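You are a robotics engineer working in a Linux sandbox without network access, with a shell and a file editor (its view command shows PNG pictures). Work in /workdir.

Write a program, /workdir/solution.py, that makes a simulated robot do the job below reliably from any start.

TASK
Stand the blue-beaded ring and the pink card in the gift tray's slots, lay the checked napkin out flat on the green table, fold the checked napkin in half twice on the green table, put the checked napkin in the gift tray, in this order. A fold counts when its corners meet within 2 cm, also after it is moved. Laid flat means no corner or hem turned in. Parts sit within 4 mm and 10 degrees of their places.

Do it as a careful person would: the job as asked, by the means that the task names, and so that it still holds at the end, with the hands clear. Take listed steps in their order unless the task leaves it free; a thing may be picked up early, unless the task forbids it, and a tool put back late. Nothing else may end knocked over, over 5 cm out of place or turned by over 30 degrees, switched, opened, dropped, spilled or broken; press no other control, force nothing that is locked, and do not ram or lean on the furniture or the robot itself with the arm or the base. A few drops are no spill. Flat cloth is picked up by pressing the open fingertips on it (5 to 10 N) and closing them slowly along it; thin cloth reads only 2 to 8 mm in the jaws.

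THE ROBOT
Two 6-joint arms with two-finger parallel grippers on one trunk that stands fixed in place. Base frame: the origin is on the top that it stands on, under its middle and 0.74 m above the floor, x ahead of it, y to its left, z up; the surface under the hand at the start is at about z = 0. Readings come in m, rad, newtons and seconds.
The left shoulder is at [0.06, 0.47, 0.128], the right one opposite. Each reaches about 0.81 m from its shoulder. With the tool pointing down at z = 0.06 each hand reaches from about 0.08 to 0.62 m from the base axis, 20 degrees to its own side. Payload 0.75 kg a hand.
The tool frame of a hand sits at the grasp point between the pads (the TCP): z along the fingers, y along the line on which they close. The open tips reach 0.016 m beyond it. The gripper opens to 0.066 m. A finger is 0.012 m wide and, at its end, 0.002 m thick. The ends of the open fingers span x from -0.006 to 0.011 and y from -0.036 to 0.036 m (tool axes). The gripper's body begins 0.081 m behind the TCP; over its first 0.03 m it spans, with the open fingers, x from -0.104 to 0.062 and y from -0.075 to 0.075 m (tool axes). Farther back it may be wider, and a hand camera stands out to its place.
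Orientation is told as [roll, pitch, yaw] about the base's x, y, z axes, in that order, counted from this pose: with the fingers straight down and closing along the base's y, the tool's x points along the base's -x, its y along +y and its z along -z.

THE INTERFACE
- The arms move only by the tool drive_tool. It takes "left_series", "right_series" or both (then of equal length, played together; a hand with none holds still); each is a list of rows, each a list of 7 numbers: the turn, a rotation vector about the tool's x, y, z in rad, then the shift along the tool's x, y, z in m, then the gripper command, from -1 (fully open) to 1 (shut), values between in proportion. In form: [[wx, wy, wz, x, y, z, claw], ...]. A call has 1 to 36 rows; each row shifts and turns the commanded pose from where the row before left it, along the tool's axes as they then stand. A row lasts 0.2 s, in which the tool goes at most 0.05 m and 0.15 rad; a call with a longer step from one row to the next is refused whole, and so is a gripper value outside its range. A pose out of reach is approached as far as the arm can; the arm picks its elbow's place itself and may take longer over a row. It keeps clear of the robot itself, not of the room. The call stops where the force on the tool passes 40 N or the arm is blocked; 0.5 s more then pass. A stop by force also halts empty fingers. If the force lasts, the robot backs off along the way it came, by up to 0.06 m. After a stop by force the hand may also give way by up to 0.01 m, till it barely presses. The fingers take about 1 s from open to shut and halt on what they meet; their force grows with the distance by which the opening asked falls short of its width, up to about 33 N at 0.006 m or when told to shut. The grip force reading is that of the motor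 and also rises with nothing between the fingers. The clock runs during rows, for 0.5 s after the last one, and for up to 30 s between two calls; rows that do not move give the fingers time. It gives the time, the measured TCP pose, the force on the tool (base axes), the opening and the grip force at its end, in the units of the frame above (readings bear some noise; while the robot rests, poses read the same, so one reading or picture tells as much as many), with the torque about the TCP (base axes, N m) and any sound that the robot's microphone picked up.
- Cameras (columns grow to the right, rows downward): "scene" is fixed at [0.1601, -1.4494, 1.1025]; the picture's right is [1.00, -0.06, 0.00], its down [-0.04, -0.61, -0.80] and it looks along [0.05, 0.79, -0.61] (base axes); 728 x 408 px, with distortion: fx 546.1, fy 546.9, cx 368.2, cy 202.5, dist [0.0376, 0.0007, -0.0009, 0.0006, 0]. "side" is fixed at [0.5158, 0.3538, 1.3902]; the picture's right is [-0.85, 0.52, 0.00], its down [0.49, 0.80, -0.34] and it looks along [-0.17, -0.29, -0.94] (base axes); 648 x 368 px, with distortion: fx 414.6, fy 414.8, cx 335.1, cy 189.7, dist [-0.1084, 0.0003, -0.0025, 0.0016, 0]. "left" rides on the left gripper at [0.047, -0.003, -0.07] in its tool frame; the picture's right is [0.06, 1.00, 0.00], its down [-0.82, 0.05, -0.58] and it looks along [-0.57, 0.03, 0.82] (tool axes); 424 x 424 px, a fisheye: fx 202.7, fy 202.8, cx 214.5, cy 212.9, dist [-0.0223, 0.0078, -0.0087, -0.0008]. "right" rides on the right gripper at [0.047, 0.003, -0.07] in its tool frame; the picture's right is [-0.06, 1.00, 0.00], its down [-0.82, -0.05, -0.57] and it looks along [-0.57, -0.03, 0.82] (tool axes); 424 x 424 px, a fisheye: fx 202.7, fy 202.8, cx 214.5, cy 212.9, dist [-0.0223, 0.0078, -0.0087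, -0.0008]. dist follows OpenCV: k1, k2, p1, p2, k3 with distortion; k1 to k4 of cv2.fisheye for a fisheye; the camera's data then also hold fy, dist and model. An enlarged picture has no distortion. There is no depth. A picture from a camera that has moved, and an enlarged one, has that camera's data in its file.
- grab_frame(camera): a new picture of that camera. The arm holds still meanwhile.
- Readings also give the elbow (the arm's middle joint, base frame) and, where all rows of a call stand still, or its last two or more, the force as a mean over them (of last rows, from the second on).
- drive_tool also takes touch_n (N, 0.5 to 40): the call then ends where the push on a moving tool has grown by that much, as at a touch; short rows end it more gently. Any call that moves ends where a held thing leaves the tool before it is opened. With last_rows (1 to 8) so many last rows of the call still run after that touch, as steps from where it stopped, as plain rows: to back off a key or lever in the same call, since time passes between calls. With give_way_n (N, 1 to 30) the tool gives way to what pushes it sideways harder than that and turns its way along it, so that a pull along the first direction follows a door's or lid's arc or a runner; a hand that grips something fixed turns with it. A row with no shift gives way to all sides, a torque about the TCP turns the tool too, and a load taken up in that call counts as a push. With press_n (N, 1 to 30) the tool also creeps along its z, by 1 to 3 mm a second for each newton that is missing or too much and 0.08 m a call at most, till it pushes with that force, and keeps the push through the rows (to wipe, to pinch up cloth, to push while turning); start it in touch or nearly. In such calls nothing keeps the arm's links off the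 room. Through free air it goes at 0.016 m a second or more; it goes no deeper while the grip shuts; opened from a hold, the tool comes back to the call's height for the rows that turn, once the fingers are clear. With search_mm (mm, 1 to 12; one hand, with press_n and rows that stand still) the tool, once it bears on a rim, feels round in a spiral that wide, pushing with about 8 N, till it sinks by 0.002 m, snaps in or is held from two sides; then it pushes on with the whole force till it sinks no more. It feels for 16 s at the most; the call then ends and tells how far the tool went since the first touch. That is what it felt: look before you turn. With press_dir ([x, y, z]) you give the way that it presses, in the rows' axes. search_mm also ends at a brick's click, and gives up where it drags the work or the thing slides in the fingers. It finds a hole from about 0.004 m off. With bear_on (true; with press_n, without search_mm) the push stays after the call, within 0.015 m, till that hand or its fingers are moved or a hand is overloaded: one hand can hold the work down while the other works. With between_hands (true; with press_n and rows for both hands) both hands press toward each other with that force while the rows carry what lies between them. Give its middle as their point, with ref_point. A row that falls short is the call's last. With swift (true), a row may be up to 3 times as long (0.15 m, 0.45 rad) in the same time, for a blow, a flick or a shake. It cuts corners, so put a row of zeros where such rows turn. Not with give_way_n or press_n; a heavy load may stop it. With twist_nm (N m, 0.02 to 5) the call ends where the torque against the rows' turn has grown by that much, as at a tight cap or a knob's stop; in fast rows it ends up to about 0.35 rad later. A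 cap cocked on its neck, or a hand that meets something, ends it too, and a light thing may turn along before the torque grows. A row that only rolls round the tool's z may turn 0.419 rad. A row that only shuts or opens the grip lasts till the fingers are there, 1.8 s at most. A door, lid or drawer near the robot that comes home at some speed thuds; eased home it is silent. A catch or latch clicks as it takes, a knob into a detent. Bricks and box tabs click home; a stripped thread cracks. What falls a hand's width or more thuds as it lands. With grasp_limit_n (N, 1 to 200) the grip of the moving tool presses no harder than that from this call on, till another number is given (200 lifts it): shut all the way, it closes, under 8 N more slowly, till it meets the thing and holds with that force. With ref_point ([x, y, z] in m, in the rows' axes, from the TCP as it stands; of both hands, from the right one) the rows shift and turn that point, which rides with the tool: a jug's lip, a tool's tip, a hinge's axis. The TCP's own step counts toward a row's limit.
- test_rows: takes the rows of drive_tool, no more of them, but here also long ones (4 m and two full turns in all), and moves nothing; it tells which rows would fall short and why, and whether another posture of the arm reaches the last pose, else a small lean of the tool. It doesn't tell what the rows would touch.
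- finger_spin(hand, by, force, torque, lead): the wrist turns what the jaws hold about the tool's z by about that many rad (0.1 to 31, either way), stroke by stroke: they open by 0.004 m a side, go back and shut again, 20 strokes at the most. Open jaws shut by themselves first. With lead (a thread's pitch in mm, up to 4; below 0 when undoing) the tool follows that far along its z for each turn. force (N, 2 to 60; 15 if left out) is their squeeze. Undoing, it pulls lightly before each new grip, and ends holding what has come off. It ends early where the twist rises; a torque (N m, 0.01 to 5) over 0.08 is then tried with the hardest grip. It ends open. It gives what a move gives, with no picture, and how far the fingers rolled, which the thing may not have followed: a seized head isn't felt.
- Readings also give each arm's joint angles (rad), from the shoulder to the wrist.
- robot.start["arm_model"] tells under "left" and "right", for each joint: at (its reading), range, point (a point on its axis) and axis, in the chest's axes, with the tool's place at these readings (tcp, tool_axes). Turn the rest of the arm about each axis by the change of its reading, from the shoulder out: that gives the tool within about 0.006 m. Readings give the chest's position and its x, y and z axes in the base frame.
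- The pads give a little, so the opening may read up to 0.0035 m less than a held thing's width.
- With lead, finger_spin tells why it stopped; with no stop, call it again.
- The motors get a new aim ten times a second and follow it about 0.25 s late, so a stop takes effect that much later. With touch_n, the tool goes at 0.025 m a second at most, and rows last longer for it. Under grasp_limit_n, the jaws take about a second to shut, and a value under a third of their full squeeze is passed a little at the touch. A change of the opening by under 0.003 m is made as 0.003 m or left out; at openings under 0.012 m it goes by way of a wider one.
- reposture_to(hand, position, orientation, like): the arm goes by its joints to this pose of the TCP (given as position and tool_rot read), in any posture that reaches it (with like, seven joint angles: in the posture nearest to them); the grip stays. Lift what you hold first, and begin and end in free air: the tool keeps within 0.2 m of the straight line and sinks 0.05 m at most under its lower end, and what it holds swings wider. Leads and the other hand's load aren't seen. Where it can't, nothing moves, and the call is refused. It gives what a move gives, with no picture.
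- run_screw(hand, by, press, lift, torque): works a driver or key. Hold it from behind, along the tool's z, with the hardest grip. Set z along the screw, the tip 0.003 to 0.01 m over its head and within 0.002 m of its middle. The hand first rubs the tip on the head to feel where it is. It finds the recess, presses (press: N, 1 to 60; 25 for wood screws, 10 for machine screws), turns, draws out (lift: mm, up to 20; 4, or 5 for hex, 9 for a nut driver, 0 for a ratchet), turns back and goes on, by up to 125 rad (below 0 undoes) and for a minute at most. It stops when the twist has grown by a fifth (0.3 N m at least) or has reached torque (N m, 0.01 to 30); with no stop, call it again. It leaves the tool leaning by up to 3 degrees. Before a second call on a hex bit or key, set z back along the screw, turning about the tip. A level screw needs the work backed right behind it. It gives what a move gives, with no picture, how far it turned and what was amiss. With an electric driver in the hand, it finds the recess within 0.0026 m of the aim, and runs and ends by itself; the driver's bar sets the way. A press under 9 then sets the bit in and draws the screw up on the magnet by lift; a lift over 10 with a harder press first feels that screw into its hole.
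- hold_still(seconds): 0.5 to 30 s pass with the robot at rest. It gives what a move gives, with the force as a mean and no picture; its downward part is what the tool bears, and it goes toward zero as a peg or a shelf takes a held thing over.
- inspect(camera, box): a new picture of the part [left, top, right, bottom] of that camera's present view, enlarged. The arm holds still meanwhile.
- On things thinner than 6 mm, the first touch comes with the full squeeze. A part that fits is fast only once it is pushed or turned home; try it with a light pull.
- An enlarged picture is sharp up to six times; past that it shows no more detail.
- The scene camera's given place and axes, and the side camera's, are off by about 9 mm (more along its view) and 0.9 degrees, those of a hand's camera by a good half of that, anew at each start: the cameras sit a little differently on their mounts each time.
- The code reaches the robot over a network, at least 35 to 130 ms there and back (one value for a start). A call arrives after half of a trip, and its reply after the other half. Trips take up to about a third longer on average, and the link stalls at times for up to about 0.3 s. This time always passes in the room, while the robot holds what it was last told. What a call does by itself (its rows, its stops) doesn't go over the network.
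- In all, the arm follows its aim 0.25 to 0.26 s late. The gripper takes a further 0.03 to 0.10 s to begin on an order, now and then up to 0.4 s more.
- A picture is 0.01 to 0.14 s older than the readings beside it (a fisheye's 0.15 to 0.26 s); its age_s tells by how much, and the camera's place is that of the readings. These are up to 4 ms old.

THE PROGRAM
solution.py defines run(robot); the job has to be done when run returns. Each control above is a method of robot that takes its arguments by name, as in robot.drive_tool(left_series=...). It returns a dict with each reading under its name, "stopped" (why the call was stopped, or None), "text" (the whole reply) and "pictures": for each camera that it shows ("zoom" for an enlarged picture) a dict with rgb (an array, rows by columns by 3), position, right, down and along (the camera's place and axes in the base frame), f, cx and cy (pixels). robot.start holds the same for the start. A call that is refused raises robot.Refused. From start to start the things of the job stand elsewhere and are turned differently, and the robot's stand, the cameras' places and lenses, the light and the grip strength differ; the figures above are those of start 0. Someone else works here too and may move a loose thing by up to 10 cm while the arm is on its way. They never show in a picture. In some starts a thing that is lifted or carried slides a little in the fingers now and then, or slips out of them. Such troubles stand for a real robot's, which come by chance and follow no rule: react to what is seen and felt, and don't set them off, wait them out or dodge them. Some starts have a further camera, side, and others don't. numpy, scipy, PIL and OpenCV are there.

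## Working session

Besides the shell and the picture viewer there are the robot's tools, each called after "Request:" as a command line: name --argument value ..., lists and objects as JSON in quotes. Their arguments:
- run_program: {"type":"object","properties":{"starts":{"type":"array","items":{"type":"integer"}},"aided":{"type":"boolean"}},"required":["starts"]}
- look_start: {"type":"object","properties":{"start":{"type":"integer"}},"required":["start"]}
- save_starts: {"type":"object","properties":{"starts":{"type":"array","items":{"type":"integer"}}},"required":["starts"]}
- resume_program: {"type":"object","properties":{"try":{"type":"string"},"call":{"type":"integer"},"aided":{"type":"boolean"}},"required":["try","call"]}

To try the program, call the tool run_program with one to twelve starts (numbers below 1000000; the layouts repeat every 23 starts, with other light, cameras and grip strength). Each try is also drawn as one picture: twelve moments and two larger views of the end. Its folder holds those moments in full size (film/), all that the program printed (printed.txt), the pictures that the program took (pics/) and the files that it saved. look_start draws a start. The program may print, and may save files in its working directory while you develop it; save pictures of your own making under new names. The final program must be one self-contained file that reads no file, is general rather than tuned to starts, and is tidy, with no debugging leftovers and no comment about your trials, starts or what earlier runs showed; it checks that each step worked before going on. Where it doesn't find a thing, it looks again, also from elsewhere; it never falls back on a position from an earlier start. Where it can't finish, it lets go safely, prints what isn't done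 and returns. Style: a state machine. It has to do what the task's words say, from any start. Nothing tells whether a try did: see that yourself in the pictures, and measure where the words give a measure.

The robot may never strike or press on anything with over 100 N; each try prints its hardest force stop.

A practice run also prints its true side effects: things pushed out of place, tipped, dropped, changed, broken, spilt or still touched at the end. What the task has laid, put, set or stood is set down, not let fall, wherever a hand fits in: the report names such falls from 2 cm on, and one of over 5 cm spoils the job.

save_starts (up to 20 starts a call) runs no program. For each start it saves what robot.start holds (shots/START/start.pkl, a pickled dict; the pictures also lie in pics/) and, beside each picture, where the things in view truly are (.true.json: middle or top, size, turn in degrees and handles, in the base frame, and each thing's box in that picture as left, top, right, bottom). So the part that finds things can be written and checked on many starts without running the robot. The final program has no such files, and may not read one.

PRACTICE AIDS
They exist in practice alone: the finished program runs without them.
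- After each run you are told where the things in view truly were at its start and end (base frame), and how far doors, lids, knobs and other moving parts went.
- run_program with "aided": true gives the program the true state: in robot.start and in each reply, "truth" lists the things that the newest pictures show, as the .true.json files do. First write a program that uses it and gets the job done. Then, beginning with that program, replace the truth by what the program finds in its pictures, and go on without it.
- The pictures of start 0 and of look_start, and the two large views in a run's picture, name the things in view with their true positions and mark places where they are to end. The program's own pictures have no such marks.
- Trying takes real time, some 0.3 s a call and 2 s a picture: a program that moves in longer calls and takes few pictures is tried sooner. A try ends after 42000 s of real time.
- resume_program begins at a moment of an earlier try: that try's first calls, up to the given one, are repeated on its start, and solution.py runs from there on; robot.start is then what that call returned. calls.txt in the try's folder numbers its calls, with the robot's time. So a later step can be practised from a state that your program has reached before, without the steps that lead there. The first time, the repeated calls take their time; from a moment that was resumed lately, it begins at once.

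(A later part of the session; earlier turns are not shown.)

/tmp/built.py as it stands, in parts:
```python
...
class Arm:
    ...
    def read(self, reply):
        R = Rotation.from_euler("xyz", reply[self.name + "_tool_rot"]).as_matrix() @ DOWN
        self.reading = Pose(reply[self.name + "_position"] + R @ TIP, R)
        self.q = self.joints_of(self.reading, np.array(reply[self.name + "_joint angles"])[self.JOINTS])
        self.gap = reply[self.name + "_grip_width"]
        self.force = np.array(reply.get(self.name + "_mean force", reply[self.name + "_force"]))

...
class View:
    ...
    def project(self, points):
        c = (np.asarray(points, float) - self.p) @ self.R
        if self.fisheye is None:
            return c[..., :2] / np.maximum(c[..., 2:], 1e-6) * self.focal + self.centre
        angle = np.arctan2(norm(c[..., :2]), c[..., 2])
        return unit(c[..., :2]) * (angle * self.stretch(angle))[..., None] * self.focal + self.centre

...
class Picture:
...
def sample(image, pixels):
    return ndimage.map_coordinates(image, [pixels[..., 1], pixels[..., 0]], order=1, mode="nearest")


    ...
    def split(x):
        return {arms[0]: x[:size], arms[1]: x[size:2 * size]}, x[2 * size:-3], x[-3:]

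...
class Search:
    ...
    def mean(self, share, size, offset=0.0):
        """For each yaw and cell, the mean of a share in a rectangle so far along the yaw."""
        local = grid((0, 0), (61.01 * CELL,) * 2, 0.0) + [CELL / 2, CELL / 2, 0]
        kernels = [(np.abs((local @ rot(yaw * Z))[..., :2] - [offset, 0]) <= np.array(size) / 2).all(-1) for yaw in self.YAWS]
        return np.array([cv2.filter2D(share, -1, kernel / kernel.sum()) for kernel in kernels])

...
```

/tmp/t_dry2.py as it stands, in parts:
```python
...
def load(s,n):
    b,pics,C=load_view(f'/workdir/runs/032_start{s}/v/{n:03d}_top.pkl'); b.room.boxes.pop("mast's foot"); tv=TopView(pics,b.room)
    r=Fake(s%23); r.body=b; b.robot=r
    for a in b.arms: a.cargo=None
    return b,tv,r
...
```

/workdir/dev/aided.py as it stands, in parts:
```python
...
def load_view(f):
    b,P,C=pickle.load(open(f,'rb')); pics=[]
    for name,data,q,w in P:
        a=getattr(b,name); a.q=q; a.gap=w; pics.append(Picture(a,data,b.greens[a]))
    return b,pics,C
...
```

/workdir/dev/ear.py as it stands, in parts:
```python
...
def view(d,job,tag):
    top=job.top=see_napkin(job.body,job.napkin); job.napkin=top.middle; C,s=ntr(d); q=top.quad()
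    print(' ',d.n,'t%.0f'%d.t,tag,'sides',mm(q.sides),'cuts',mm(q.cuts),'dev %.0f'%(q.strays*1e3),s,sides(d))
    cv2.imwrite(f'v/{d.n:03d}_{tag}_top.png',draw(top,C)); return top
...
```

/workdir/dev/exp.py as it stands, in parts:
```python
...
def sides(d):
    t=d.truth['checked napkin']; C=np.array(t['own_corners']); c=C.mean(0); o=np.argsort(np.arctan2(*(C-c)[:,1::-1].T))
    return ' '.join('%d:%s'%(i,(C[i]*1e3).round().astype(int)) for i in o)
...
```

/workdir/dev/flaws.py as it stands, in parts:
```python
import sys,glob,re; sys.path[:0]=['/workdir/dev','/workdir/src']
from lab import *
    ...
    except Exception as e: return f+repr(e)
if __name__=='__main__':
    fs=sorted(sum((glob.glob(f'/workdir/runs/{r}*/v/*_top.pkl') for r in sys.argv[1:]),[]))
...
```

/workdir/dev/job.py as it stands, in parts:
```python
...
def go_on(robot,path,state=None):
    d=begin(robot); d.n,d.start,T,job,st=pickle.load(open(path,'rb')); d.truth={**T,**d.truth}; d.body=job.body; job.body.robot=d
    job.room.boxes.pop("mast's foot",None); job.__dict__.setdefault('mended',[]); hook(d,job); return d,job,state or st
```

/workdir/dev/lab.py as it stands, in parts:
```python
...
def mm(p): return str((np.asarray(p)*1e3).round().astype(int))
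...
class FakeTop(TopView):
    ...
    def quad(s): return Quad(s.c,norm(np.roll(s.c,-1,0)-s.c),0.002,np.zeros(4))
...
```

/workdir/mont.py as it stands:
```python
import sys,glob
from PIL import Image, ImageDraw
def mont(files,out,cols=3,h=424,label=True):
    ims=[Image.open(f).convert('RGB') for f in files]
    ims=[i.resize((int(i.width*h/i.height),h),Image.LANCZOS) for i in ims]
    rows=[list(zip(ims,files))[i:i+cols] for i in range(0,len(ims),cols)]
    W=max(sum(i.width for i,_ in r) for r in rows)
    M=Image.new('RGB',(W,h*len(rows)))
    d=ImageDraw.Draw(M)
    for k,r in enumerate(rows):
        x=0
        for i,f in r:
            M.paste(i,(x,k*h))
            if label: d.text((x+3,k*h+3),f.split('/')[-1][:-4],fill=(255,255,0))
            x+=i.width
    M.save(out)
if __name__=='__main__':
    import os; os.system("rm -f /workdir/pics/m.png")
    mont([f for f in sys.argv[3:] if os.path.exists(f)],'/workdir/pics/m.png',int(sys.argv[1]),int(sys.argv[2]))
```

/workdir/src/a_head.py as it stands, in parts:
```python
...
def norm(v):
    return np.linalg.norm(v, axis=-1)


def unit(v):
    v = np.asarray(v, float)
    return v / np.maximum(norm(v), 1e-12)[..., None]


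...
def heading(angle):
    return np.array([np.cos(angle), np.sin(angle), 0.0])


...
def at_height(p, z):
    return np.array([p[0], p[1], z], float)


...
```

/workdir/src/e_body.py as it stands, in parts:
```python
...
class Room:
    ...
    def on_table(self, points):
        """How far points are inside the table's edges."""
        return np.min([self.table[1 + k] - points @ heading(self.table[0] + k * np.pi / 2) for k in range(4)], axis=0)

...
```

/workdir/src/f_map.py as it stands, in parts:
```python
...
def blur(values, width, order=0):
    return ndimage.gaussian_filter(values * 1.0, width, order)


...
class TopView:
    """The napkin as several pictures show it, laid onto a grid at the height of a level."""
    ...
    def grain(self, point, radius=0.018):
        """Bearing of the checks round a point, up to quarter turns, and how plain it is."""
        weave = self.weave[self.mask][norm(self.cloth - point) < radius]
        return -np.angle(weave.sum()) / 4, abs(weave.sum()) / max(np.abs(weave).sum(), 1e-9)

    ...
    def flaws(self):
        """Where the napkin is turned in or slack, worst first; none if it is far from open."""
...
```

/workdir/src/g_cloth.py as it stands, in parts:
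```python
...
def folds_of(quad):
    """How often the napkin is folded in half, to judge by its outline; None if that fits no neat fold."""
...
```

```bash
cd /workdir && cat > /tmp/hg.py <<'E'
import sys; sys.path[:0]=['/workdir/dev','/workdir/src']
from lab import *
def one(row):
    kind,name,f,o,tz,w=row
    try:
        b,pics,C=load_view(f); b.room.boxes.pop("mast's foot",None)
        top=TopView(pics,b.room); q=top.quad(); c=q.corners
        D=np.sort(norm(C[:,None]-C),1)[:,1]
        if b.room.on_table(c).min()<0: return None
        pairs=sorted((q.sides[::2],q.sides[1::2]),key=lambda p:-p.sum())
        s=''
        for k in range(4):
            if norm((C-c[k])[:,:2]).min()<0.04:
                ways=unit(c[k]-c[[k-1,(k+1)%4]]); ways=ways if q.sides[k]>q.sides[k-1] else ways[::-1]
                t=top.tip(c[k]-0.003*ways.sum(0),ways)[0]; near=C[norm((C-c[k])[:,:2])<0.06]; near=near[np.argsort(-near[:,2])]
                s+=' | tip %s pl %.2f true %s'%(mm((t-c[k])@ways.T),top.plain[0].min(),' '.join('%s^%.0f'%(mm((n-c[k])@ways.T),n[2]*1e3) for n in near))
        return D.max(),'%s pair %2.0f top %2d g%s long %s short %s dev %.0f cut %.0f'%(name,D.max()*1e3,tz,folds_of(q),mm(pairs[0]),mm(pairs[1]),q.strays*1e3,q.cuts.max()*1e3)+s
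    except Exception as e: return 1,name+repr(e)
if __name__=='__main__':
    from multiprocessing import Pool
    rows=[r for r in pickle.load(open('/tmp/idx.pkl','rb')) if r[0]=='half' and int(r[1][:3])>=80]
    with Pool(2) as p:
        for n,s in sorted(filter(None,p.map(one,rows))): print(s)
E
timeout 500 python /tmp/hg.py
```

```text
086/61/313 pair  3 top 25 gNone long [351 327] short [173 176] dev 4 cut 10 | tip [-9 -9] pl 0.55 true [-6 -1]^1 [-9 -1]^1 | tip [-3  1] pl 0.58 true [-2 -8]^5 [-4 -7]^3
099/95/103 pair  3 top 17 g1 long [344 344] short [173 173] dev 4 cut 6 | tip [-2  2] pl 0.60 true [-16   1]^1 [-13   2]^1 | tip [-2 -2] pl 0.60 true [-10  -3]^3 [-12  -4]^1
082/61/329 pair  3 top 10 gNone long [358 250] short [179 203] dev 31 cut 13 | tip [-1  0] pl 0.60 true [-1  1]^1 [-2  2]^1 | tip [-14 -14] pl 0.05 true [-11 -20]^5 [-11 -18]^3
099/95/113 pair  4 top 17 g1 long [339 342] short [171 167] dev 5 cut 6 | tip [-1  5] pl 0.58 true [-9  9]^1 [-6 10]^1 | tip [-3 -3] pl 0.60 true [-5 -9]^3 [ -8 -11]^1
099/95/123 pair  4 top 16 gNone long [336 296] short [187 161] dev 11 cut 7 | tip [-6  7] pl 0.45 true [-2 19]^-1 [-5 17]^-2 | tip [-3 -4] pl 0.59 true [ -5 -11]^3 [ -7 -12]^1
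083/61/322 pair  4 top 25 gNone long [350 335] short [168 178] dev 10 cut 11 | tip [-7 -4] pl 0.58 true [-8  1]^1 [-8  2]^1 | tip [-3  0] pl 0.59 true [-2 -9]^5 [-5 -6]^3
082/61/308 pair  5 top 13 g1 long [348 348] short [174 174] dev 5 cut 10 | tip [-2 -1] pl 0.59 true [-4  1]^1 [-6  2]^1 | tip [-1  1] pl 0.59 true [ 0 -8]^6 [-3 -5]^3
090/73/278 pair  5 top 12 g1 long [346 348] short [175 175] dev 2 cut 5 | tip [-1  0] pl 0.61 true [-9 -3]^1 [-7 -3]^1 | tip [-1  0] pl 0.57 true [-6 -2]^1 [-9  2]^1
092/61/307 pair  5 top  9 g1 long [342 342] short [177 177] dev 2 cut 5 | tip [ 0 -1] pl 0.57 true [-3  2]^1 [-8  4]^1 | tip [-2  0] pl 0.54 true [-1 -9]^7 [-4 -7]^4
099/83/195 pair  5 top 29 gNone long [358 315] short [173 172] dev 5 cut 12 | tip [-10 -11] pl 0.51 true [-10  -8]^2 [-9 -3]^1 | tip [-9 -8] pl 0.23 true [-13  -7]^6 [-15 -12]^5
090/73/289 pair  6 top 11 g1 long [346 352] short [173 174] dev 3 cut 6 | tip [3 2] pl 0.58 true [-3  3]^1 [-1  2]^1 | tip [-1 -2] pl 0.57 true [ -4 -13]^1 [-8 -8]^1
091/61/307 pair  6 top  9 g1 long [343 345] short [176 176] dev 3 cut 5 | tip [ 0 -1] pl 0.58 true [-3  2]^1 [-8  4]^1 | tip [-1  0] pl 0.55 true [-2 -9]^7 [-4 -7]^4
093/61/307 pair  6 top  9 g1 long [345 345] short [177 177] dev 2 cut 5 | tip [ 0 -1] pl 0.57 true [-2  1]^1 [-8  3]^1 | tip [-2 -1] pl 0.53 true [  0 -10]^6 [-3 -7]^4
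094/61/307 pair  6 top  9 g1 long [343 345] short [176 176] dev 2 cut 4 | tip [ 0 -1] pl 0.59 true [-2  1]^1 [-7  3]^1 | tip [-1  0] pl 0.57 true [-1 -9]^7 [-3 -7]^4
090/80/578 pair  6 top 14 g1 long [349 350] short [168 168] dev 3 cut 7 | tip [0 1] pl 0.60 true [ 1 -5]^3 [-3 -8]^1 | tip [ 0 -2] pl 0.59 true [-5 -1]^1 [-2 -1]^1
091/61/318 pair  6 top  9 g1 long [343 345] short [176 176] dev 3 cut 5 | tip [ 0 -1] pl 0.58 true [28 -4]^6 [26 -6]^3
090/70/312 pair  6 top 22 gNone long [345 324] short [167 176] dev 6 cut 11 | tip [-8 -1] pl 0.52 true [-9 -6]^1 [-15  -8]^1 | tip [-3 -3] pl 0.57 true [-2 -2]^1 [-4  1]^1
090/80/597 pair  7 top 27 g1 long [345 338] short [167 170] dev 5 cut 7 | tip [-3 -4] pl 0.55 true [ 1 -8]^3 [ -4 -11]^1 | tip [1 0] pl 0.61 true [-3 -2]^1 [-2 -1]^1
090/80/567 pair  7 top 15 g1 long [346 346] short [175 175] dev 2 cut 7 | tip [-2  0] pl 0.58 true [4 2]^3 [-2 -1]^2 | tip [ 0 -1] pl 0.58 true [-1 -4]^1 [ 2 -4]^1
090/78/234 pair  7 top 16 g1 long [344 340] short [175 173] dev 2 cut 6 | tip [-2 -1] pl 0.60 true [-12   5]^1 [-6  2]^1 | tip [-1 -1] pl 0.60 true [-2 -3]^2 [-9 -2]^1
099/83/177 pair  7 top 12 gNone long [354 351] short [172 174] dev 4 cut 5 | tip [-2 -3] pl 0.51 true [-3 -2]^1 [-3 -6]^1 | tip [-3 -1] pl 0.53 true [-6 -8]^12 [-12  -9]^8
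095/84/135 pair  7 top 16 g1 long [342 349] short [172 169] dev 4 cut 10 | tip [1 6] pl 0.57 true [-2 -1]^1 [0 3]^1 | tip [-3 -4] pl 0.58 true [-2 -6]^3 [-7 -1]^1
085/61/326 pair  7 top 26 gNone long [354 324] short [173 176] dev 7 cut 17 | tip [ 0 -7] pl 0.56 true [-21  -3]^1 [-15  -5]^1 | tip [-4 -1] pl 0.58 true [-4 -9]^6 [-6 -3]^3
090/78/246 pair  7 top 16 gNone long [348 342] short [163 165] dev 7 cut 7 | tip [0 2] pl 0.54 true [-7  4]^1 [-2  3]^1 | tip [-4 -3] pl 0.59 true [ 0 -7]^2 [-7 -7]^1
090/80/615 pair  7 top 26 gNone long [348 331] short [167 171] dev 7 cut 15 | tip [-8 -7] pl 0.51 true [ 0 -9]^3 [ -7 -12]^2 | tip [-1  1] pl 0.61 true [-4 -1]^1 [-3  0]^1
095/84/124 pair  7 top 16 g1 long [349 348] short [172 175] dev 3 cut 9 | tip [-1  4] pl 0.61 true [-7 -1]^1 [-4  2]^1 | tip [-2 -4] pl 0.59 true [-4 -6]^3 [-10  -2]^1
099/98/178 pair 10 top 16 g1 long [351 348] short [174 175] dev 5 cut 7 | tip [ 0 -5] pl 0.59 true [ 0 -7]^8 [-8 -2]^7 | tip [-2 -2] pl 0.60 true [-1 -2]^3 [-7 -5]^2
103/79/145 pair 10 top 15 g1 long [337 346] short [171 169] dev 3 cut 9 | tip [  6 -15] pl 0.46 true [-8  5]^2 [1 9]^1 | tip [-3 -4] pl 0.56 true [  0 -10]^1 [-6 -6]^1
099/98/188 pair 10 top 16 g1 long [350 348] short [174 170] dev 2 cut 7 | tip [ 2 -4] pl 0.57 true [ 3 -8]^8 [-6 -2]^7 | tip [-4 -3] pl 0.54 true [ 0 -2]^4 [-5 -5]^2
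103/79/135 pair 10 top 16 g1 long [340 343] short [172 175] dev 2 cut 6 | tip [1 4] pl 0.59 true [-17   1]^2 [-8  6]^1 | tip [-2 -1] pl 0.59 true [-5 -5]^1 [-11   0]^1
090/74/406 pair 11 top 15 g1 long [342 348] short [170 168] dev 3 cut 10 | tip [2 3] pl 0.59 true [-2 -2]^3 [-5 -6]^1 | tip [ 1 -3] pl 0.61 true [-15   1]^1 [-8 -7]^1
090/72/421 pair 11 top 14 g1 long [344 351] short [170 175] dev 2 cut 6 | tip [2 5] pl 0.58 true [-2  5]^2 [-7  5]^1 | tip [-1 -3] pl 0.58 true [ -5 -16]^11 [-10 -14]^2
090/74/394 pair 11 top 16 g1 long [344 351] short [175 175] dev 3 cut 11 | tip [-3 -1] pl 0.60 true [-2 -4]^1 [-9 -6]^1 | tip [-1 -2] pl 0.59 true [-14   3]^1 [-7 -6]^1
090/72/409 pair 11 top 15 g1 long [349 348] short [176 175] dev 2 cut 6 | tip [-2 -1] pl 0.61 true [-13  -3]^2 [-18  -6]^1 | tip [2 1] pl 0.62 true [-8 -5]^11 [-15  -4]^2
090/70/293 pair 12 top 16 gNone long [329 353] short [169 171] dev 3 cut 4 | tip [3 9] pl 0.55 true [ 0 -4]^4 [-11  -2]^1 | tip [5 3] pl 0.55 true [5 0]^1 [0 2]^1
090/70/281 pair 14 top 17 g1 long [349 343] short [172 175] dev 3 cut 6 | tip [1 1] pl 0.62 true [ 0 -3]^1 [-14  -1]^1 | tip [1 1] pl 0.60 true [ 2 -3]^1 [-2 -1]^1
090/80/400 pair 15 top 18 g1 long [346 344] short [173 177] dev 2 cut 10 | tip [0 2] pl 0.59 true [ 1 -2]^1 [-4 -1]^1 | tip [-1 -2] pl 0.58 true [-4 -9]^18 [-6 -1]^5
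090/80/430 pair 16 top 27 gNone long [345 338] short [163 171] dev 6 cut 9 | tip [-3 -4] pl 0.53 true [ -2 -13]^1 [ -4 -13]^1 | tip [1 1] pl 0.61 true [-5 -4]^18 [-6  4]^4
090/80/411 pair 17 top 18 g1 long [346 350] short [165 168] dev 4 cut 8 | tip [1 3] pl 0.59 true [ 0 -9]^1 [-2 -8]^1 | tip [ 0 -1] pl 0.58 true [-4 -7]^18 [-7  3]^4
085/61/310 pair 19 top 26 g1 long [351 332] short [171 177] dev 5 cut 14 | tip [-4 -3] pl 0.56 true [-28   0]^1 [-10  -3]^1 | tip [-2  0] pl 0.60 true [-2 -9]^6 [-4 -3]^4
090/70/553 pair 20 top 18 g1 long [339 349] short [171 168] dev 3 cut 6 | tip [4 4] pl 0.55 true [-4 -3]^1 [-2 -3]^1 | tip [ 0 -2] pl 0.59 true [  2 -12]^18 [-5 -4]^1
090/70/541 pair 20 top 18 g1 long [350 347] short [174 174] dev 3 cut 7 | tip [-1  0] pl 0.62 true [-3 -3]^2 [-7 -1]^1 | tip [1 1] pl 0.60 true [  3 -11]^18 [-4 -3]^1
095/94/192 pair 24 top 30 gNone long [347 353] short [179 164] dev 8 cut 15 | tip [-1  1] pl 0.62 true [-2 -1]^2 [-11  -6]^1 | tip [ -1 -12] pl 0.61 true [ -6 -14]^16 [-19  -1]^1
090/78/586 pair 25 top 25 gNone long [338 340] short [161 176] dev 8 cut 10 | tip [1 1] pl 0.58 true [3 1]^1 [-17 -15]^1 | tip [2 0] pl 0.62 true [  1 -10]^5 [ 1 -8]^5
090/78/567 pair 26 top 13 g1 long [337 345] short [165 174] dev 3 cut 6 | tip [3 4] pl 0.55 true [2 3]^1 [-16 -14]^1 | tip [1 0] pl 0.61 true [ 1 -8]^5 [ 1 -6]^5
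090/78/544 pair 26 top 14 g1 long [346 350] short [164 173] dev 2 cut 7 | tip [2 3] pl 0.56 true [1 2]^1 [-19 -14]^1 | tip [ 0 -3] pl 0.61 true [ 1 -9]^5 [ 0 -6]^5
103/95/142 pair 27 top 16 gNone long [342 343] short [170 169] dev 6 cut 9 | tip [3 1] pl 0.54 true [-19 -15]^2 [-12  11]^1 | tip [-6 -2] pl 0.58 true [-7 -8]^2 [-10 -18]^1
103/95/131 pair 27 top 17 g1 long [342 344] short [173 175] dev 3 cut 12 | tip [ 0 -2] pl 0.57 true [-27 -21]^2 [-20   5]^1 | tip [-5  0] pl 0.61 true [-12   0]^2 [-15 -10]^1
090/75/411 pair 28 top 13 g1 long [349 348] short [174 171] dev 3 cut 10 | tip [0 2] pl 0.60 true [-19 -20]^1 [0 0]^1 | tip [-3 -4] pl 0.59 true [-9 -3]^3 [-5 -6]^1
090/75/400 pair 28 top 14 g1 long [350 344] short [175 176] dev 2 cut 10 | tip [-2  0] pl 0.61 true [-24 -17]^1 [-2  1]^1 | tip [-3 -3] pl 0.60 true [-9 -4]^3 [-6 -9]^1
090/78/532 pair 29 top 15 g1 long [342 342] short [174 176] dev 2 cut 6 | tip [-1  1] pl 0.62 true [-6  1]^1 [-31 -14]^1 | tip [-1  0] pl 0.59 true [-5 -3]^6 [-6  0]^5
090/71/490 pair 30 top 16 g1 long [346 352] short [173 168] dev 3 cut 8 | tip [1 5] pl 0.55 true [-5  0]^1 [-29 -17]^1 | tip [ 0 -2] pl 0.57 true [-14   1]^1 [-7 -8]^1
090/71/479 pair 31 top 15 g1 long [352 349] short [173 174] dev 2 cut 8 | tip [1 1] pl 0.61 true [-3 -6]^1 [-29 -21]^1 | tip [ 2 -1] pl 0.59 true [-11   2]^1 [-4 -6]^1
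090/71/515 pair 32 top 27 gNone long [350 334] short [160 178] dev 9 cut 9 | tip [-4 -4] pl 0.42 true [-7 -4]^1 [-35 -22]^1 | tip [-3 -2] pl 0.47 true [-15   1]^1 [-8 -7]^1
103/83/186 pair 38 top 17 gNone long [354 351] short [174 171] dev 5 cut 10 | tip [0 3] pl 0.55 true [-8 -3]^6 [-3 -5]^1 | tip [-7 -6] pl 0.35 true [-10 -11]^9 [-36 -39]^2
103/83/196 pair 38 top 17 g1 long [348 353] short [176 172] dev 5 cut 8 | tip [0 4] pl 0.52 true [-5 -1]^6 [-1 -3]^1 | tip [-4 -6] pl 0.46 true [ -9 -10]^10 [-34 -39]^2
090/78/310 pair 48 top 33 gNone long [361 308] short [168 155] dev 14 cut 34 | tip [ -4 -14] pl 0.33 true [-24  -2]^1 [-19 -34]^1
```

```bash
cd /workdir && cat > /tmp/qg.py <<'E'
import sys; sys.path[:0]=['/workdir/dev','/workdir/src']
from lab import *
def relief(top,pictures,pen):
    window=ndimage.find_objects(ndimage.binary_dilation(top.mask,iterations=12)*1)[0]
    points,mask=top.points(np.moveaxis(np.mgrid[window][::-1],0,-1)),top.mask[window]
    def seen(picture,shift):
        pixels=picture.view().project(points+shift)
        blue,red=sample(picture.blue,pixels),sample(picture.red,pixels)
        share=np.clip((red+0.5*blue)/0.195,0,1)*(blue>red); pattern=blue-red
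        return share*((pattern-pattern[mask].mean())/pattern[mask].std()+2)
    a,b=pictures
    first=seen(a,0*Z); steps=np.arange(-0.008,0.0081,0.002)
    cost=lambda s:np.abs(first-seen(b,at_height(s,0)))[mask].mean()
    s=min(itertools.product(steps,steps),key=cost); s=at_height(min(itertools.product(s[0]+steps[2:-2]/3,s[1]+steps[2:-2]/3),key=cost),0)
    levels=np.arange(-0.006,0.027,0.002)
    costs=np.array([blur((seen(a,z*Z)-seen(b,z*Z+s))**2,3) for z in levels])
    return levels[(costs+pen*np.abs(levels)[:,None,None]).argmin(0)],costs[3],mask,points,window
def one(row):
    kind,name,f,o,tz,w=row
    try:
        b,pics,C=load_view(f); b.room.boxes.pop("mast's foot",None)
        if len(pics)<2: return 1,name+' one picture'
        top=TopView(pics,b.room,0.007); q=top.quad(); c=q.corners
        H,c0,mask,P,win=relief(top,pics,12)
        k=norm(c-np.median(C,0)).argmin(); c=np.roll(c,-k,0); s=''
        for k in range(4):
            ways=unit(c[k]-c[[k-1,(k+1)%4]])
            t=top.tip(c[k]-0.003*ways.sum(0),ways)[0]; near=mask&(norm((P-c[k]+0.015*ways.sum(0))[...,:2])<0.025)
            s+=' | %s%.2f h%2.0f c%.1f'%(mm((t-c[k])@ways.T)+' ' if k==0 else '',top.plain[0].min(),np.percentile(H[near],75)*1e3,np.percentile(c0[near],75))
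        im=np.hstack([cv2.applyColorMap(np.clip((H+0.004)/0.026*255,0,255).astype(np.uint8),cv2.COLORMAP_JET)*mask[...,None],np.clip(top.rgb[win]*[140,160,125],0,255).astype(np.uint8)[...,::-1]]).astype(np.uint8)
        im=cv2.resize(im,(480,240)); cv2.putText(im,'%s top %d w %s'%(name,tz,w),(2,14),0,0.5,(255,255,255),1)
        os.makedirs('/tmp/ql',exist_ok=True); cv2.imwrite('/tmp/ql/%s.png'%name.replace('/','_'),im)
        return w,'%s w%2.0f top %2d z%2.0f g%s %s dev %.0f cut %s'%(name,w,tz,C[:,2].max()*1e3,folds_of(q),mm(q.sides),q.strays*1e3,mm(q.cuts.max()))+s
    except Exception as e: return 1,name+repr(e)
if __name__=='__main__':
    from multiprocessing import Pool
    rows=[r for r in pickle.load(open('/tmp/idx.pkl','rb')) if r[0]=='quarter']
    with Pool(2) as p:
        for n,s in sorted(filter(None,p.map(one,rows))): print(s)
E
timeout 500 python /tmp/qg.py; python mont.py 4 200 $(ls /tmp/ql/*.png | tail -28)
```

```text
087/61/326TypeError('must be real number, not str')
087/61/337TypeError('must be real number, not str')
087/61/359TypeError('must be real number, not str')
088/61/323TypeError('must be real number, not str')
088/61/334TypeError('must be real number, not str')
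088/61/364TypeError('must be real number, not str')
089/61/323TypeError('must be real number, not str')
089/61/334TypeError('must be real number, not str')
089/61/351TypeError('must be real number, not str')
089/61/380TypeError('must be real number, not str')
090/70/579IndexError('index -1 is out of bounds for axis 0 with size 0')
090/72/448TypeError('must be real number, not str')
090/72/459TypeError('must be real number, not str')
090/72/488TypeError('must be real number, not str')
090/73/315TypeError('must be real number, not str')
090/73/326TypeError('must be real number, not str')
090/73/355TypeError('must be real number, not str')
090/73/371IndexError('index -1 is out of bounds for axis 0 with size 0')
090/74/433TypeError('must be real number, not str')
090/74/444TypeError('must be real number, not str')
090/74/474TypeError('must be real number, not str')
090/75/437TypeError('must be real number, not str')
090/75/452TypeError('must be real number, not str')
090/75/485IndexError('index -1 is out of bounds for axis 0 with size 0')
090/75/506TypeError('must be real number, not NoneType')
092/61/339TypeError('must be real number, not str')
093/61/333TypeError('must be real number, not str')
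094/61/351TypeError('must be real number, not str')
095/84/164TypeError('must be real number, not str')
099/95/141TypeError('must be real number, not str')
099/95/152TypeError('must be real number, not str')
099/95/176TypeError('must be real number, not str')
099/98/224TypeError('must be real number, not NoneType')
099/98/236TypeError('must be real number, not NoneType')
099/98/260TypeError('must be real number, not NoneType')/workdir/src/f_map.py:156: RuntimeWarning: Mean of empty slice.
  self.plain = np.abs(stripes[best]) / max(np.abs(pattern).sum(), 1e-9), (pattern != 0).mean()  # dev
numpy/_core/_methods.py:144: RuntimeWarning: invalid value encountered in scalar divide
  ret = ret.dtype.type(ret / rcount)
```

View /workdir/pics/m.png

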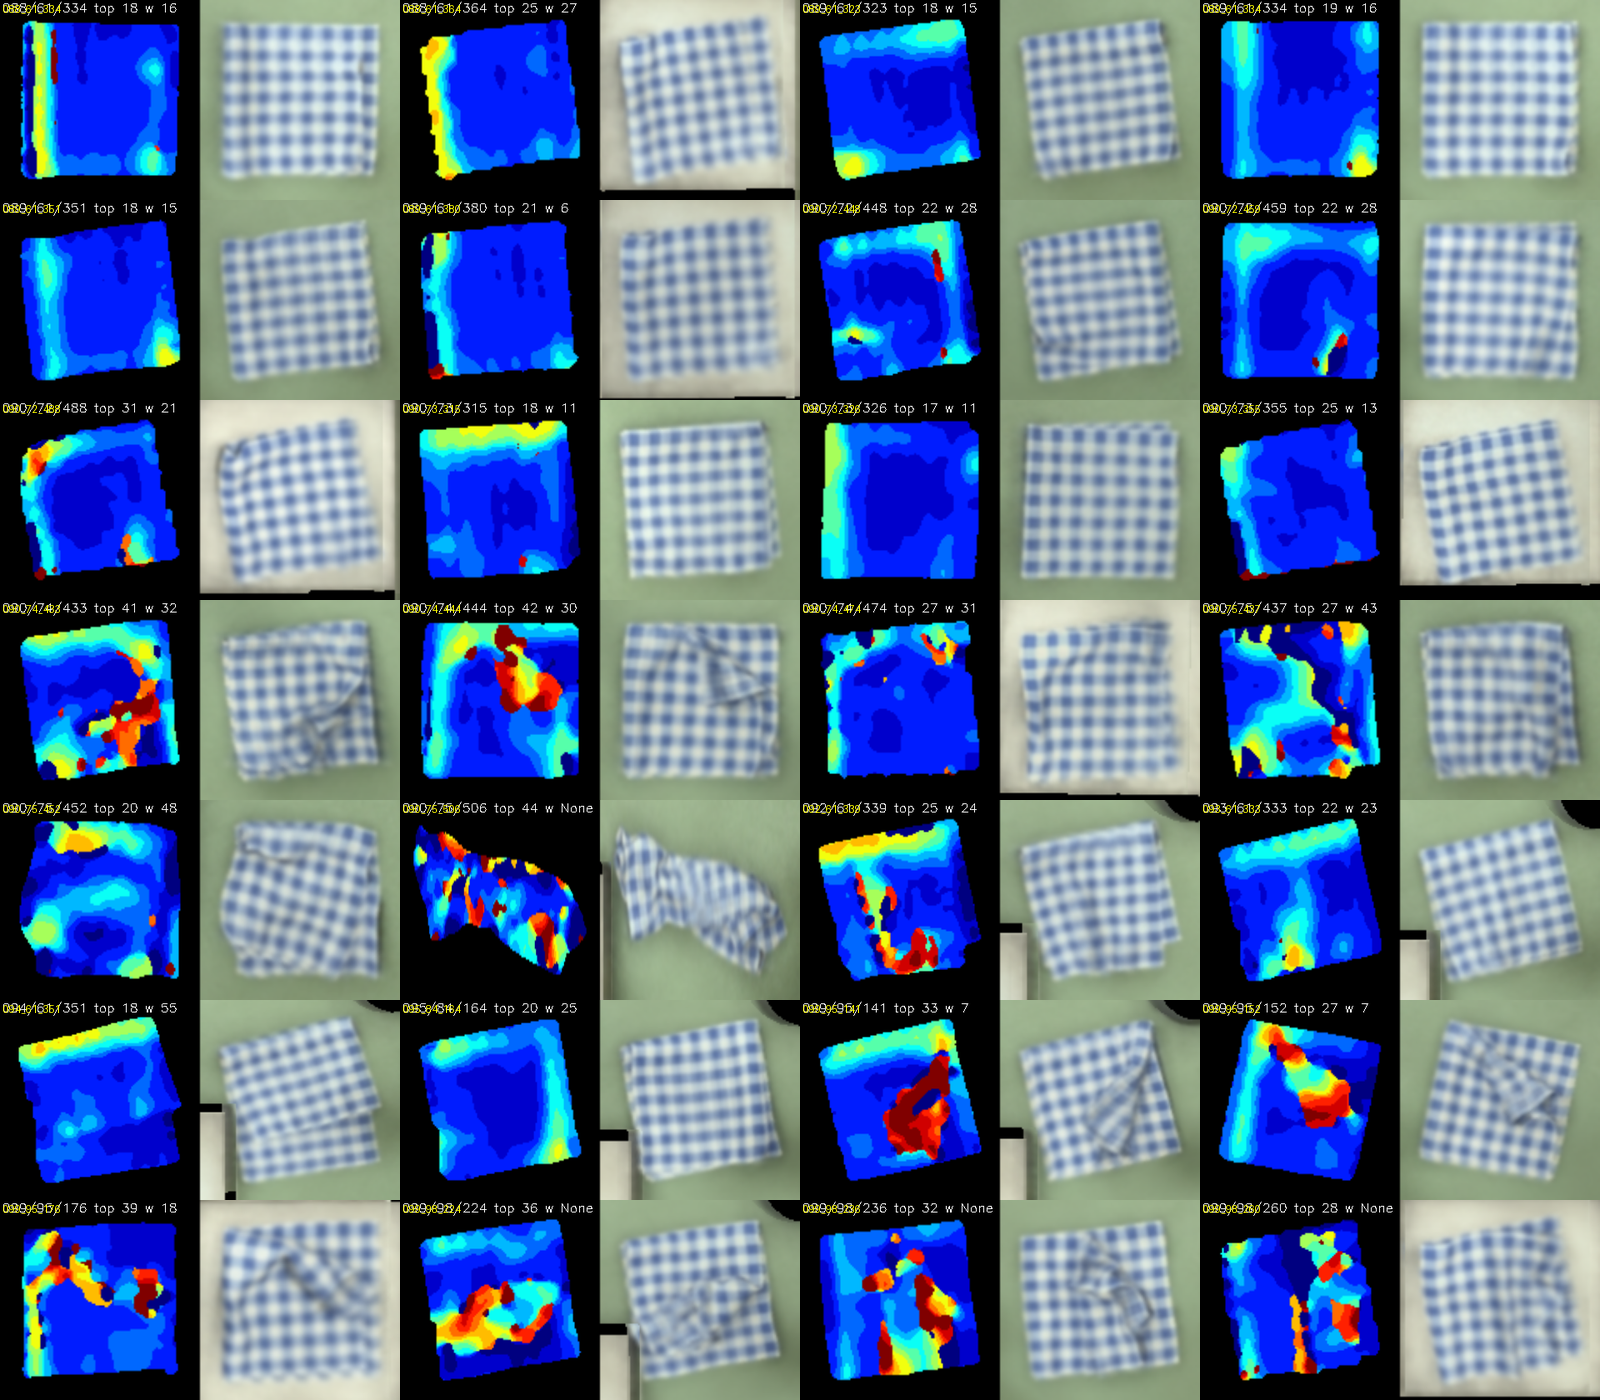

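```bash
cd /workdir && python - <<'E'
s=open('/tmp/qg.py').read()
i=s.index('        k=norm(c-np.median'); j=s.index('    except Exception as e')
s=s[:i]+'''        w=float(w or 99)
        k=norm(c-np.median(C,0)).argmin(); c=np.roll(c,-k,0)
        ways=unit(c[0]-c[[3,1]]); t=top.tip(c[0]-0.003*ways.sum(0),ways)[0]
        angle=top.grain(top.middle,0.12)[0]; inner=(top.depth>0.006)[win]; fit=[]
        for a in (angle,angle+np.pi/2):
            st=top.pattern[win]*np.exp(-2j*np.pi*P@heading(a)/CHECKS)*mask
            loc=blur(st,4); ref=blur(st,16)
            fit.append((loc*np.conj(ref)).real/np.abs(ref)/np.maximum(blur(mask,4),0.1)/np.abs(top.pattern[top.mask]).mean())
        fit=np.minimum(*fit); near=mask&(norm((P-c[0])[...,:2])<0.04)
        s=' tip %s bad %.3f %.3f min %.2f | high %.3f %.3f hc %2.0f'%(mm((t-c[0])@ways.T),(fit[inner]<0.2).mean(),(fit[inner]<0.3).mean(),fit[inner].min(),(H[(top.depth>0.025)[win]]>0.009).mean(),(H[mask]>0.013).mean(),np.percentile(H[near],75)*1e3)
        return w,'%s w%2.0f top %2d z%2.0f g%s %s dev %.0f cut %s'%(name,w,tz,C[:,2].max()*1e3,folds_of(q),mm(q.sides),q.strays*1e3,mm(q.cuts.max()))+s
'''+s[j:]
s=s.replace('sorted(filter(None,p.map(one,rows)))','filter(None,p.map(one,rows))')
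open('/tmp/qg2.py','w').write(s)
E
timeout 500 python /tmp/qg2.py 2>/dev/null
```

```text
087/61/326 w17 top 25 z 6 gNone [181 169 185 171] dev 1 cut 11 tip [-13  -3] bad 0.055 0.087 min -0.29 | high 0.064 0.018 hc  2
087/61/337 w18 top 25 z 6 g2 [180 176 173 178] dev 2 cut 9 tip [-13   4] bad 0.094 0.117 min -0.59 | high 0.046 0.011 hc  2
087/61/359 w37 top 25 z14 gNone [170 175 184 169] dev 12 cut 17 tip [ 5 -5] bad 0.097 0.231 min -0.35 | high 0.067 0.104 hc  4
088/61/323 w14 top 17 z 8 g2 [180 173 177 175] dev 1 cut 5 tip [-14  -5] bad 0.047 0.092 min -0.04 | high 0.005 0.016 hc  4
088/61/334 w16 top 18 z 9 g2 [176 175 170 178] dev 3 cut 3 tip [-14  -1] bad 0.000 0.018 min 0.22 | high 0.028 0.013 hc  6
088/61/364 w27 top 25 z14 g2 [174 167 170 163] dev 4 cut 11 tip [-1  5] bad 0.003 0.081 min 0.17 | high 0.000 0.017 hc  2
089/61/323 w15 top 18 z18 g2 [179 174 179 172] dev 1 cut 6 tip [-4 -2] bad 0.001 0.006 min 0.09 | high 0.001 0.000 hc 12
089/61/334 w16 top 19 z19 g2 [177 174 177 174] dev 2 cut 6 tip [-5  1] bad 0.012 0.019 min 0.10 | high 0.000 0.002 hc 12
089/61/351 w15 top 18 z18 g2 [176 168 180 175] dev 2 cut 5 tip [-6  0] bad 0.007 0.014 min 0.10 | high 0.000 0.000 hc 10
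089/61/380 w 6 top 21 z14 g2 [164 162 165 169] dev 2 cut 7 tip [1 1] bad 0.004 0.028 min 0.16 | high 0.000 0.011 hc  4
090/70/579 w99 top 31 z28 gNone [246 264 149 156] dev 25 cut 56 tip [-7  0] bad 0.490 0.580 min -0.51 | high 0.389 0.304 hc 12
090/72/448 w28 top 22 z 9 g2 [179 176 182 173] dev 3 cut 7 tip [-12  -2] bad 0.063 0.123 min -0.36 | high 0.033 0.015 hc  2
090/72/459 w28 top 22 z 9 g2 [176 173 178 175] dev 2 cut 5 tip [-13   2] bad 0.047 0.065 min -0.43 | high 0.011 0.007 hc  0
090/72/488 w21 top 31 z12 gNone [159 160 170 174] dev 4 cut 16 tip [-10  -2] bad 0.056 0.095 min -0.12 | high 0.009 0.045 hc  0
090/73/315 w11 top 18 z 6 gNone [177 171 184 173] dev 2 cut 16 tip [0 2] bad 0.004 0.036 min 0.01 | high 0.001 0.004 hc  2
090/73/326 w11 top 17 z 6 g2 [171 172 174 178] dev 2 cut 13 tip [-2  2] bad 0.002 0.008 min 0.15 | high 0.000 0.000 hc  0
090/73/355 w13 top 25 z12 g2 [164 165 165 173] dev 4 cut 9 tip [1 4] bad 0.000 0.005 min 0.24 | high 0.000 0.013 hc  2
090/73/371 w39 top 47 z 4 gNone [368 136 302 114] dev 24 cut 48 tip [4 7] bad 0.438 0.568 min -0.82 | high 0.424 0.195 hc 10
090/74/433 w32 top 41 z22 g2 [175 173 164 171] dev 2 cut 7 tip [7 1] bad 0.211 0.287 min -0.17 | high 0.254 0.134 hc 12
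090/74/444 w30 top 42 z20 g2 [174 174 175 173] dev 2 cut 6 tip [7 4] bad 0.185 0.245 min -0.33 | high 0.269 0.119 hc  8
090/74/474 w31 top 27 z18 gNone [164 159 174 175] dev 5 cut 8 tip [0 2] bad 0.062 0.130 min -0.19 | high 0.023 0.024 hc  0
090/75/437 w43 top 27 z27 gNone [178 170 175 172] dev 8 cut 10 tip [ -5 -13] bad 0.170 0.252 min -0.57 | high 0.093 0.058 hc 10
090/75/452 w48 top 20 z17 gNone [178 209 169 169] dev 5 cut 36 tip [ 2 -9] bad 0.213 0.275 min -0.53 | high 0.042 0.025 hc -4
090/75/485 w41 top 41 z10 gNone [353 153 267 120] dev 15 cut 55 tip [ 0 -2] bad 0.262 0.394 min -0.52 | high 0.776 0.641 hc 24
090/75/506 w99 top 44 z 6 gNone [0 0 0 0] dev 1000 cut 1000 tip [9 2] bad 0.380 0.471 min -0.59 | high 0.250 0.172 hc  6
092/61/339 w24 top 25 z 4 gNone [178 170 177 188] dev 3 cut 28 tip [1 1] bad 0.083 0.157 min -0.22 | high 0.156 0.120 hc  2
093/61/333 w23 top 22 z 9 g2 [179 172 180 174] dev 5 cut 5 tip [ -2 -11] bad 0.025 0.045 min -0.22 | high 0.022 0.011 hc  6
094/61/351 w55 top 18 z 8 gNone [185 191 180 210] dev 10 cut 12 tip [ 2 -8] bad 0.042 0.107 min -0.22 | high 0.000 0.005 hc  2
095/84/164 w25 top 20 z12 g2 [180 172 174 172] dev 5 cut 6 tip [ -9 -15] bad 0.014 0.130 min -0.29 | high 0.000 0.000 hc  2
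099/95/141 w 7 top 33 z 6 g2 [173 171 175 173] dev 2 cut 6 tip [-5 -5] bad 0.202 0.270 min -0.52 | high 0.354 0.207 hc  0
099/95/152 w 7 top 27 z 6 g2 [175 174 173 173] dev 1 cut 7 tip [-4 -1] bad 0.167 0.216 min -0.22 | high 0.273 0.129 hc  0
099/95/176 w18 top 39 z13 g2 [165 162 165 161] dev 2 cut 5 tip [-5  3] bad 0.243 0.315 min -0.40 | high 0.214 0.115 hc  2
099/98/224 w99 top 36 z 5 g2 [180 177 174 171] dev 4 cut 7 tip [  8 -13] bad 0.190 0.257 min -0.44 | high 0.313 0.143 hc -2
099/98/236 w99 top 32 z15 g2 [173 174 180 173] dev 3 cut 6 tip [ 6 -5] bad 0.215 0.311 min -0.31 | high 0.295 0.147 hc -2
099/98/260 w99 top 28 z10 g2 [165 163 170 177] dev 4 cut 13 tip [  2 -11] bad 0.152 0.264 min -0.27 | high 0.170 0.123 hc  0
```

```bash
cd /workdir && cat > /tmp/cg.py <<'E'
import sys; sys.path[:0]=['/workdir/dev','/workdir/src']
from lab import *
exec(open('/tmp/qg.py').read().split('def one')[0])
def one(row):
    kind,name,f,o,tz,w=row
    try:
        b,pics,C=load_view(f); b.room.boxes.pop("mast's foot",None)
        if len(pics)<2: return []
        top=TopView(pics,b.room,0.002); q=top.quad(); c=q.corners; fl=top.flaws()
        if not fl or fl[0].size>0.012: return []
        H,c0,mask,P,win=relief(top,pics,12)
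        angle=top.grain(top.middle,0.12)[0]; inner=(top.depth>0.004)[win]; fit=[]
        for a in (angle,angle+np.pi/2):
            st=top.pattern[win]*np.exp(-2j*np.pi*P@heading(a)/CHECKS)*mask
            loc=blur(st,4); ref=blur(st,16)
            fit.append((loc*np.conj(ref)).real/np.abs(ref)/np.maximum(blur(mask,4),0.1)/np.abs(top.pattern[top.mask]).mean())
        fit=np.minimum(*fit); out=[]
        for k in range(4):
            t=C[norm((C-c[k])[:,:2]).argmin()]; d=norm((P-c[k])[...,:2])
            out.append((t[2],'%s z %2.0f flaw %2.0f cut %2.0f fit %.2f %.2f h %2.0f %2.0f cost %.1f'%(name,t[2]*1e3,max([x.size for x in fl if norm(x.p-c[k])<0.04]+[0])*1e3,q.cuts[k]*1e3,fit[inner&(d<0.028)].mean(),fit[inner&(d<0.04)].mean(),np.percentile(H[mask&(d<0.04)],75)*1e3,np.percentile(H[mask&(d<0.03)],75)*1e3,c0[mask&(d<0.03)].mean())))
        return out
    except Exception as e: return [(1,name+repr(e))]
if __name__=='__main__':
    from multiprocessing import Pool
    rows=[r for r in pickle.load(open('/tmp/idx.pkl','rb')) if r[0]=='flat']
    with Pool(2) as p: R=sorted(sum(p.map(one,rows),[]))
    print(len(R))
    for z,s in R[::12][:14]+[r for r in R if r[0]>0.0085]: print(s)
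E
timeout 560 python /tmp/cg.py 2>/dev/null
```

```text
228
077/58/302 z  1 flaw  0 cut  3 fit 0.71 0.73 h  2  2 cost 0.3
077/63/405 z  1 flaw  3 cut  7 fit 0.46 0.56 h  0  0 cost 0.2
077/65/316 z  1 flaw  4 cut 11 fit 0.76 0.77 h  2  2 cost 0.2
090/70/414 z  1 flaw  0 cut  2 fit 0.66 0.67 h  2  2 cost 0.3
090/72/279 z  1 flaw  0 cut  3 fit 0.65 0.68 h  2  2 cost 0.3
090/73/437 z  1 flaw  0 cut  6 fit 0.56 0.57 h  2  2 cost 0.3
090/76/295 z  1 flaw  0 cut  1 fit 0.67 0.68 h  2  2 cost 0.3
090/76/497 z  1 flaw  0 cut  6 fit 0.51 0.56 h  6  6 cost 0.9
090/78/513 z  1 flaw  0 cut  4 fit 0.69 0.71 h  0  0 cost 0.2
090/80/357 z  1 flaw  0 cut  2 fit 0.64 0.67 h  2  2 cost 0.3
095/84/108 z  1 flaw  3 cut  5 fit 0.53 0.57 h  2  0 cost 0.2
099/94/174 z  1 flaw  3 cut  4 fit 0.51 0.57 h  4  4 cost 0.4
077/59/292 z  2 flaw  0 cut  6 fit 0.71 0.73 h  0  0 cost 0.2
095/94/155 z  3 flaw  0 cut  5 fit 0.72 0.71 h  2  2 cost 0.2
077/59/284 z  9 flaw  0 cut  2 fit 0.54 0.60 h  6  6 cost 0.9
077/59/292 z  9 flaw  0 cut  2 fit 0.48 0.54 h  6  6 cost 0.9
077/59/473 z  9 flaw  0 cut  3 fit 0.60 0.64 h  2  4 cost 0.3
077/63/430 z  9 flaw  1 cut  6 fit 0.67 0.66 h  2  2 cost 0.3
090/71/416 z  9 flaw  0 cut  3 fit 0.51 0.58 h  2  2 cost 0.2
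090/76/388 z  9 flaw  3 cut 10 fit -0.03 0.12 h  4  2 cost 0.3
090/80/522 z  9 flaw  0 cut  1 fit 0.50 0.59 h  2  2 cost 0.3
090/80/548 z  9 flaw  0 cut  1 fit 0.64 0.66 h  4  4 cost 0.5
090/72/390 z 10 flaw  0 cut  4 fit 0.61 0.62 h  2  2 cost 0.3
090/74/375 z 10 flaw  1 cut  5 fit 0.69 0.71 h  0  0 cost 0.2
077/63/506 z 11 flaw  2 cut 19 fit 0.69 0.71 h  2  4 cost 0.4
090/75/251 z 11 flaw  5 cut 12 fit 0.50 0.62 h  6  6 cost 0.7
077/69/370 z 12 flaw  0 cut  0 fit 0.76 0.76 h  6  6 cost 0.9
090/70/521 z 12 flaw  0 cut  7 fit 0.69 0.71 h  2  2 cost 0.2
090/72/341 z 12 flaw  7 cut 10 fit 0.69 0.72 h  2  2 cost 0.3
090/75/381 z 12 flaw  5 cut  7 fit 0.68 0.70 h  2  2 cost 0.3
090/78/410 z 12 flaw  1 cut  6 fit 0.50 0.54 h  4  4 cost 0.4
090/78/513 z 12 flaw  4 cut  7 fit 0.74 0.77 h  4  4 cost 0.5
077/61/266 z 13 flaw  0 cut  5 fit 0.61 0.63 h  6  6 cost 1.2
090/76/434 z 13 flaw  0 cut  4 fit 0.71 0.73 h  2  2 cost 0.3
090/76/434 z 13 flaw  9 cut 12 fit 0.63 0.70 h  4  4 cost 0.6
090/79/436 z 13 flaw  8 cut  3 fit 0.47 0.58 h  4  4 cost 0.6
090/79/461 z 13 flaw  7 cut 11 fit 0.63 0.67 h  4  4 cost 0.7
090/79/482 z 13 flaw  8 cut 11 fit 0.60 0.62 h  2  2 cost 0.3
095/94/176 z 13 flaw  0 cut  2 fit 0.62 0.63 h  2  4 cost 0.3
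090/70/521 z 15 flaw  0 cut  4 fit 0.45 0.53 h  8  8 cost 1.0
090/80/381 z 15 flaw  1 cut  5 fit 0.68 0.69 h  2  4 cost 0.4
102/94/103 z 15 flaw  5 cut  0 fit 0.63 0.67 h  4  4 cost 0.4
077/69/370 z 16 flaw  9 cut 12 fit 0.67 0.71 h  4  4 cost 0.5
077/69/394 z 17 flaw  8 cut 12 fit 0.60 0.66 h  4  4 cost 0.5
090/79/345 z 17 flaw  8 cut 12 fit 0.67 0.70 h 24  8 cost 1.0
102/94/103 z 18 flaw  4 cut  9 fit 0.31 0.44 h  8  8 cost 1.1
103/79/119 z 18 flaw  3 cut  9 fit 0.50 0.58 h  6  6 cost 0.7
090/80/357 z 19 flaw  7 cut  9 fit 0.62 0.67 h  6  8 cost 0.8
090/80/479 z 19 flaw  7 cut  9 fit 0.65 0.70 h  8  8 cost 0.9
095/94/155 z 23 flaw  3 cut  8 fit 0.46 0.56 h  6  8 cost 0.9
```

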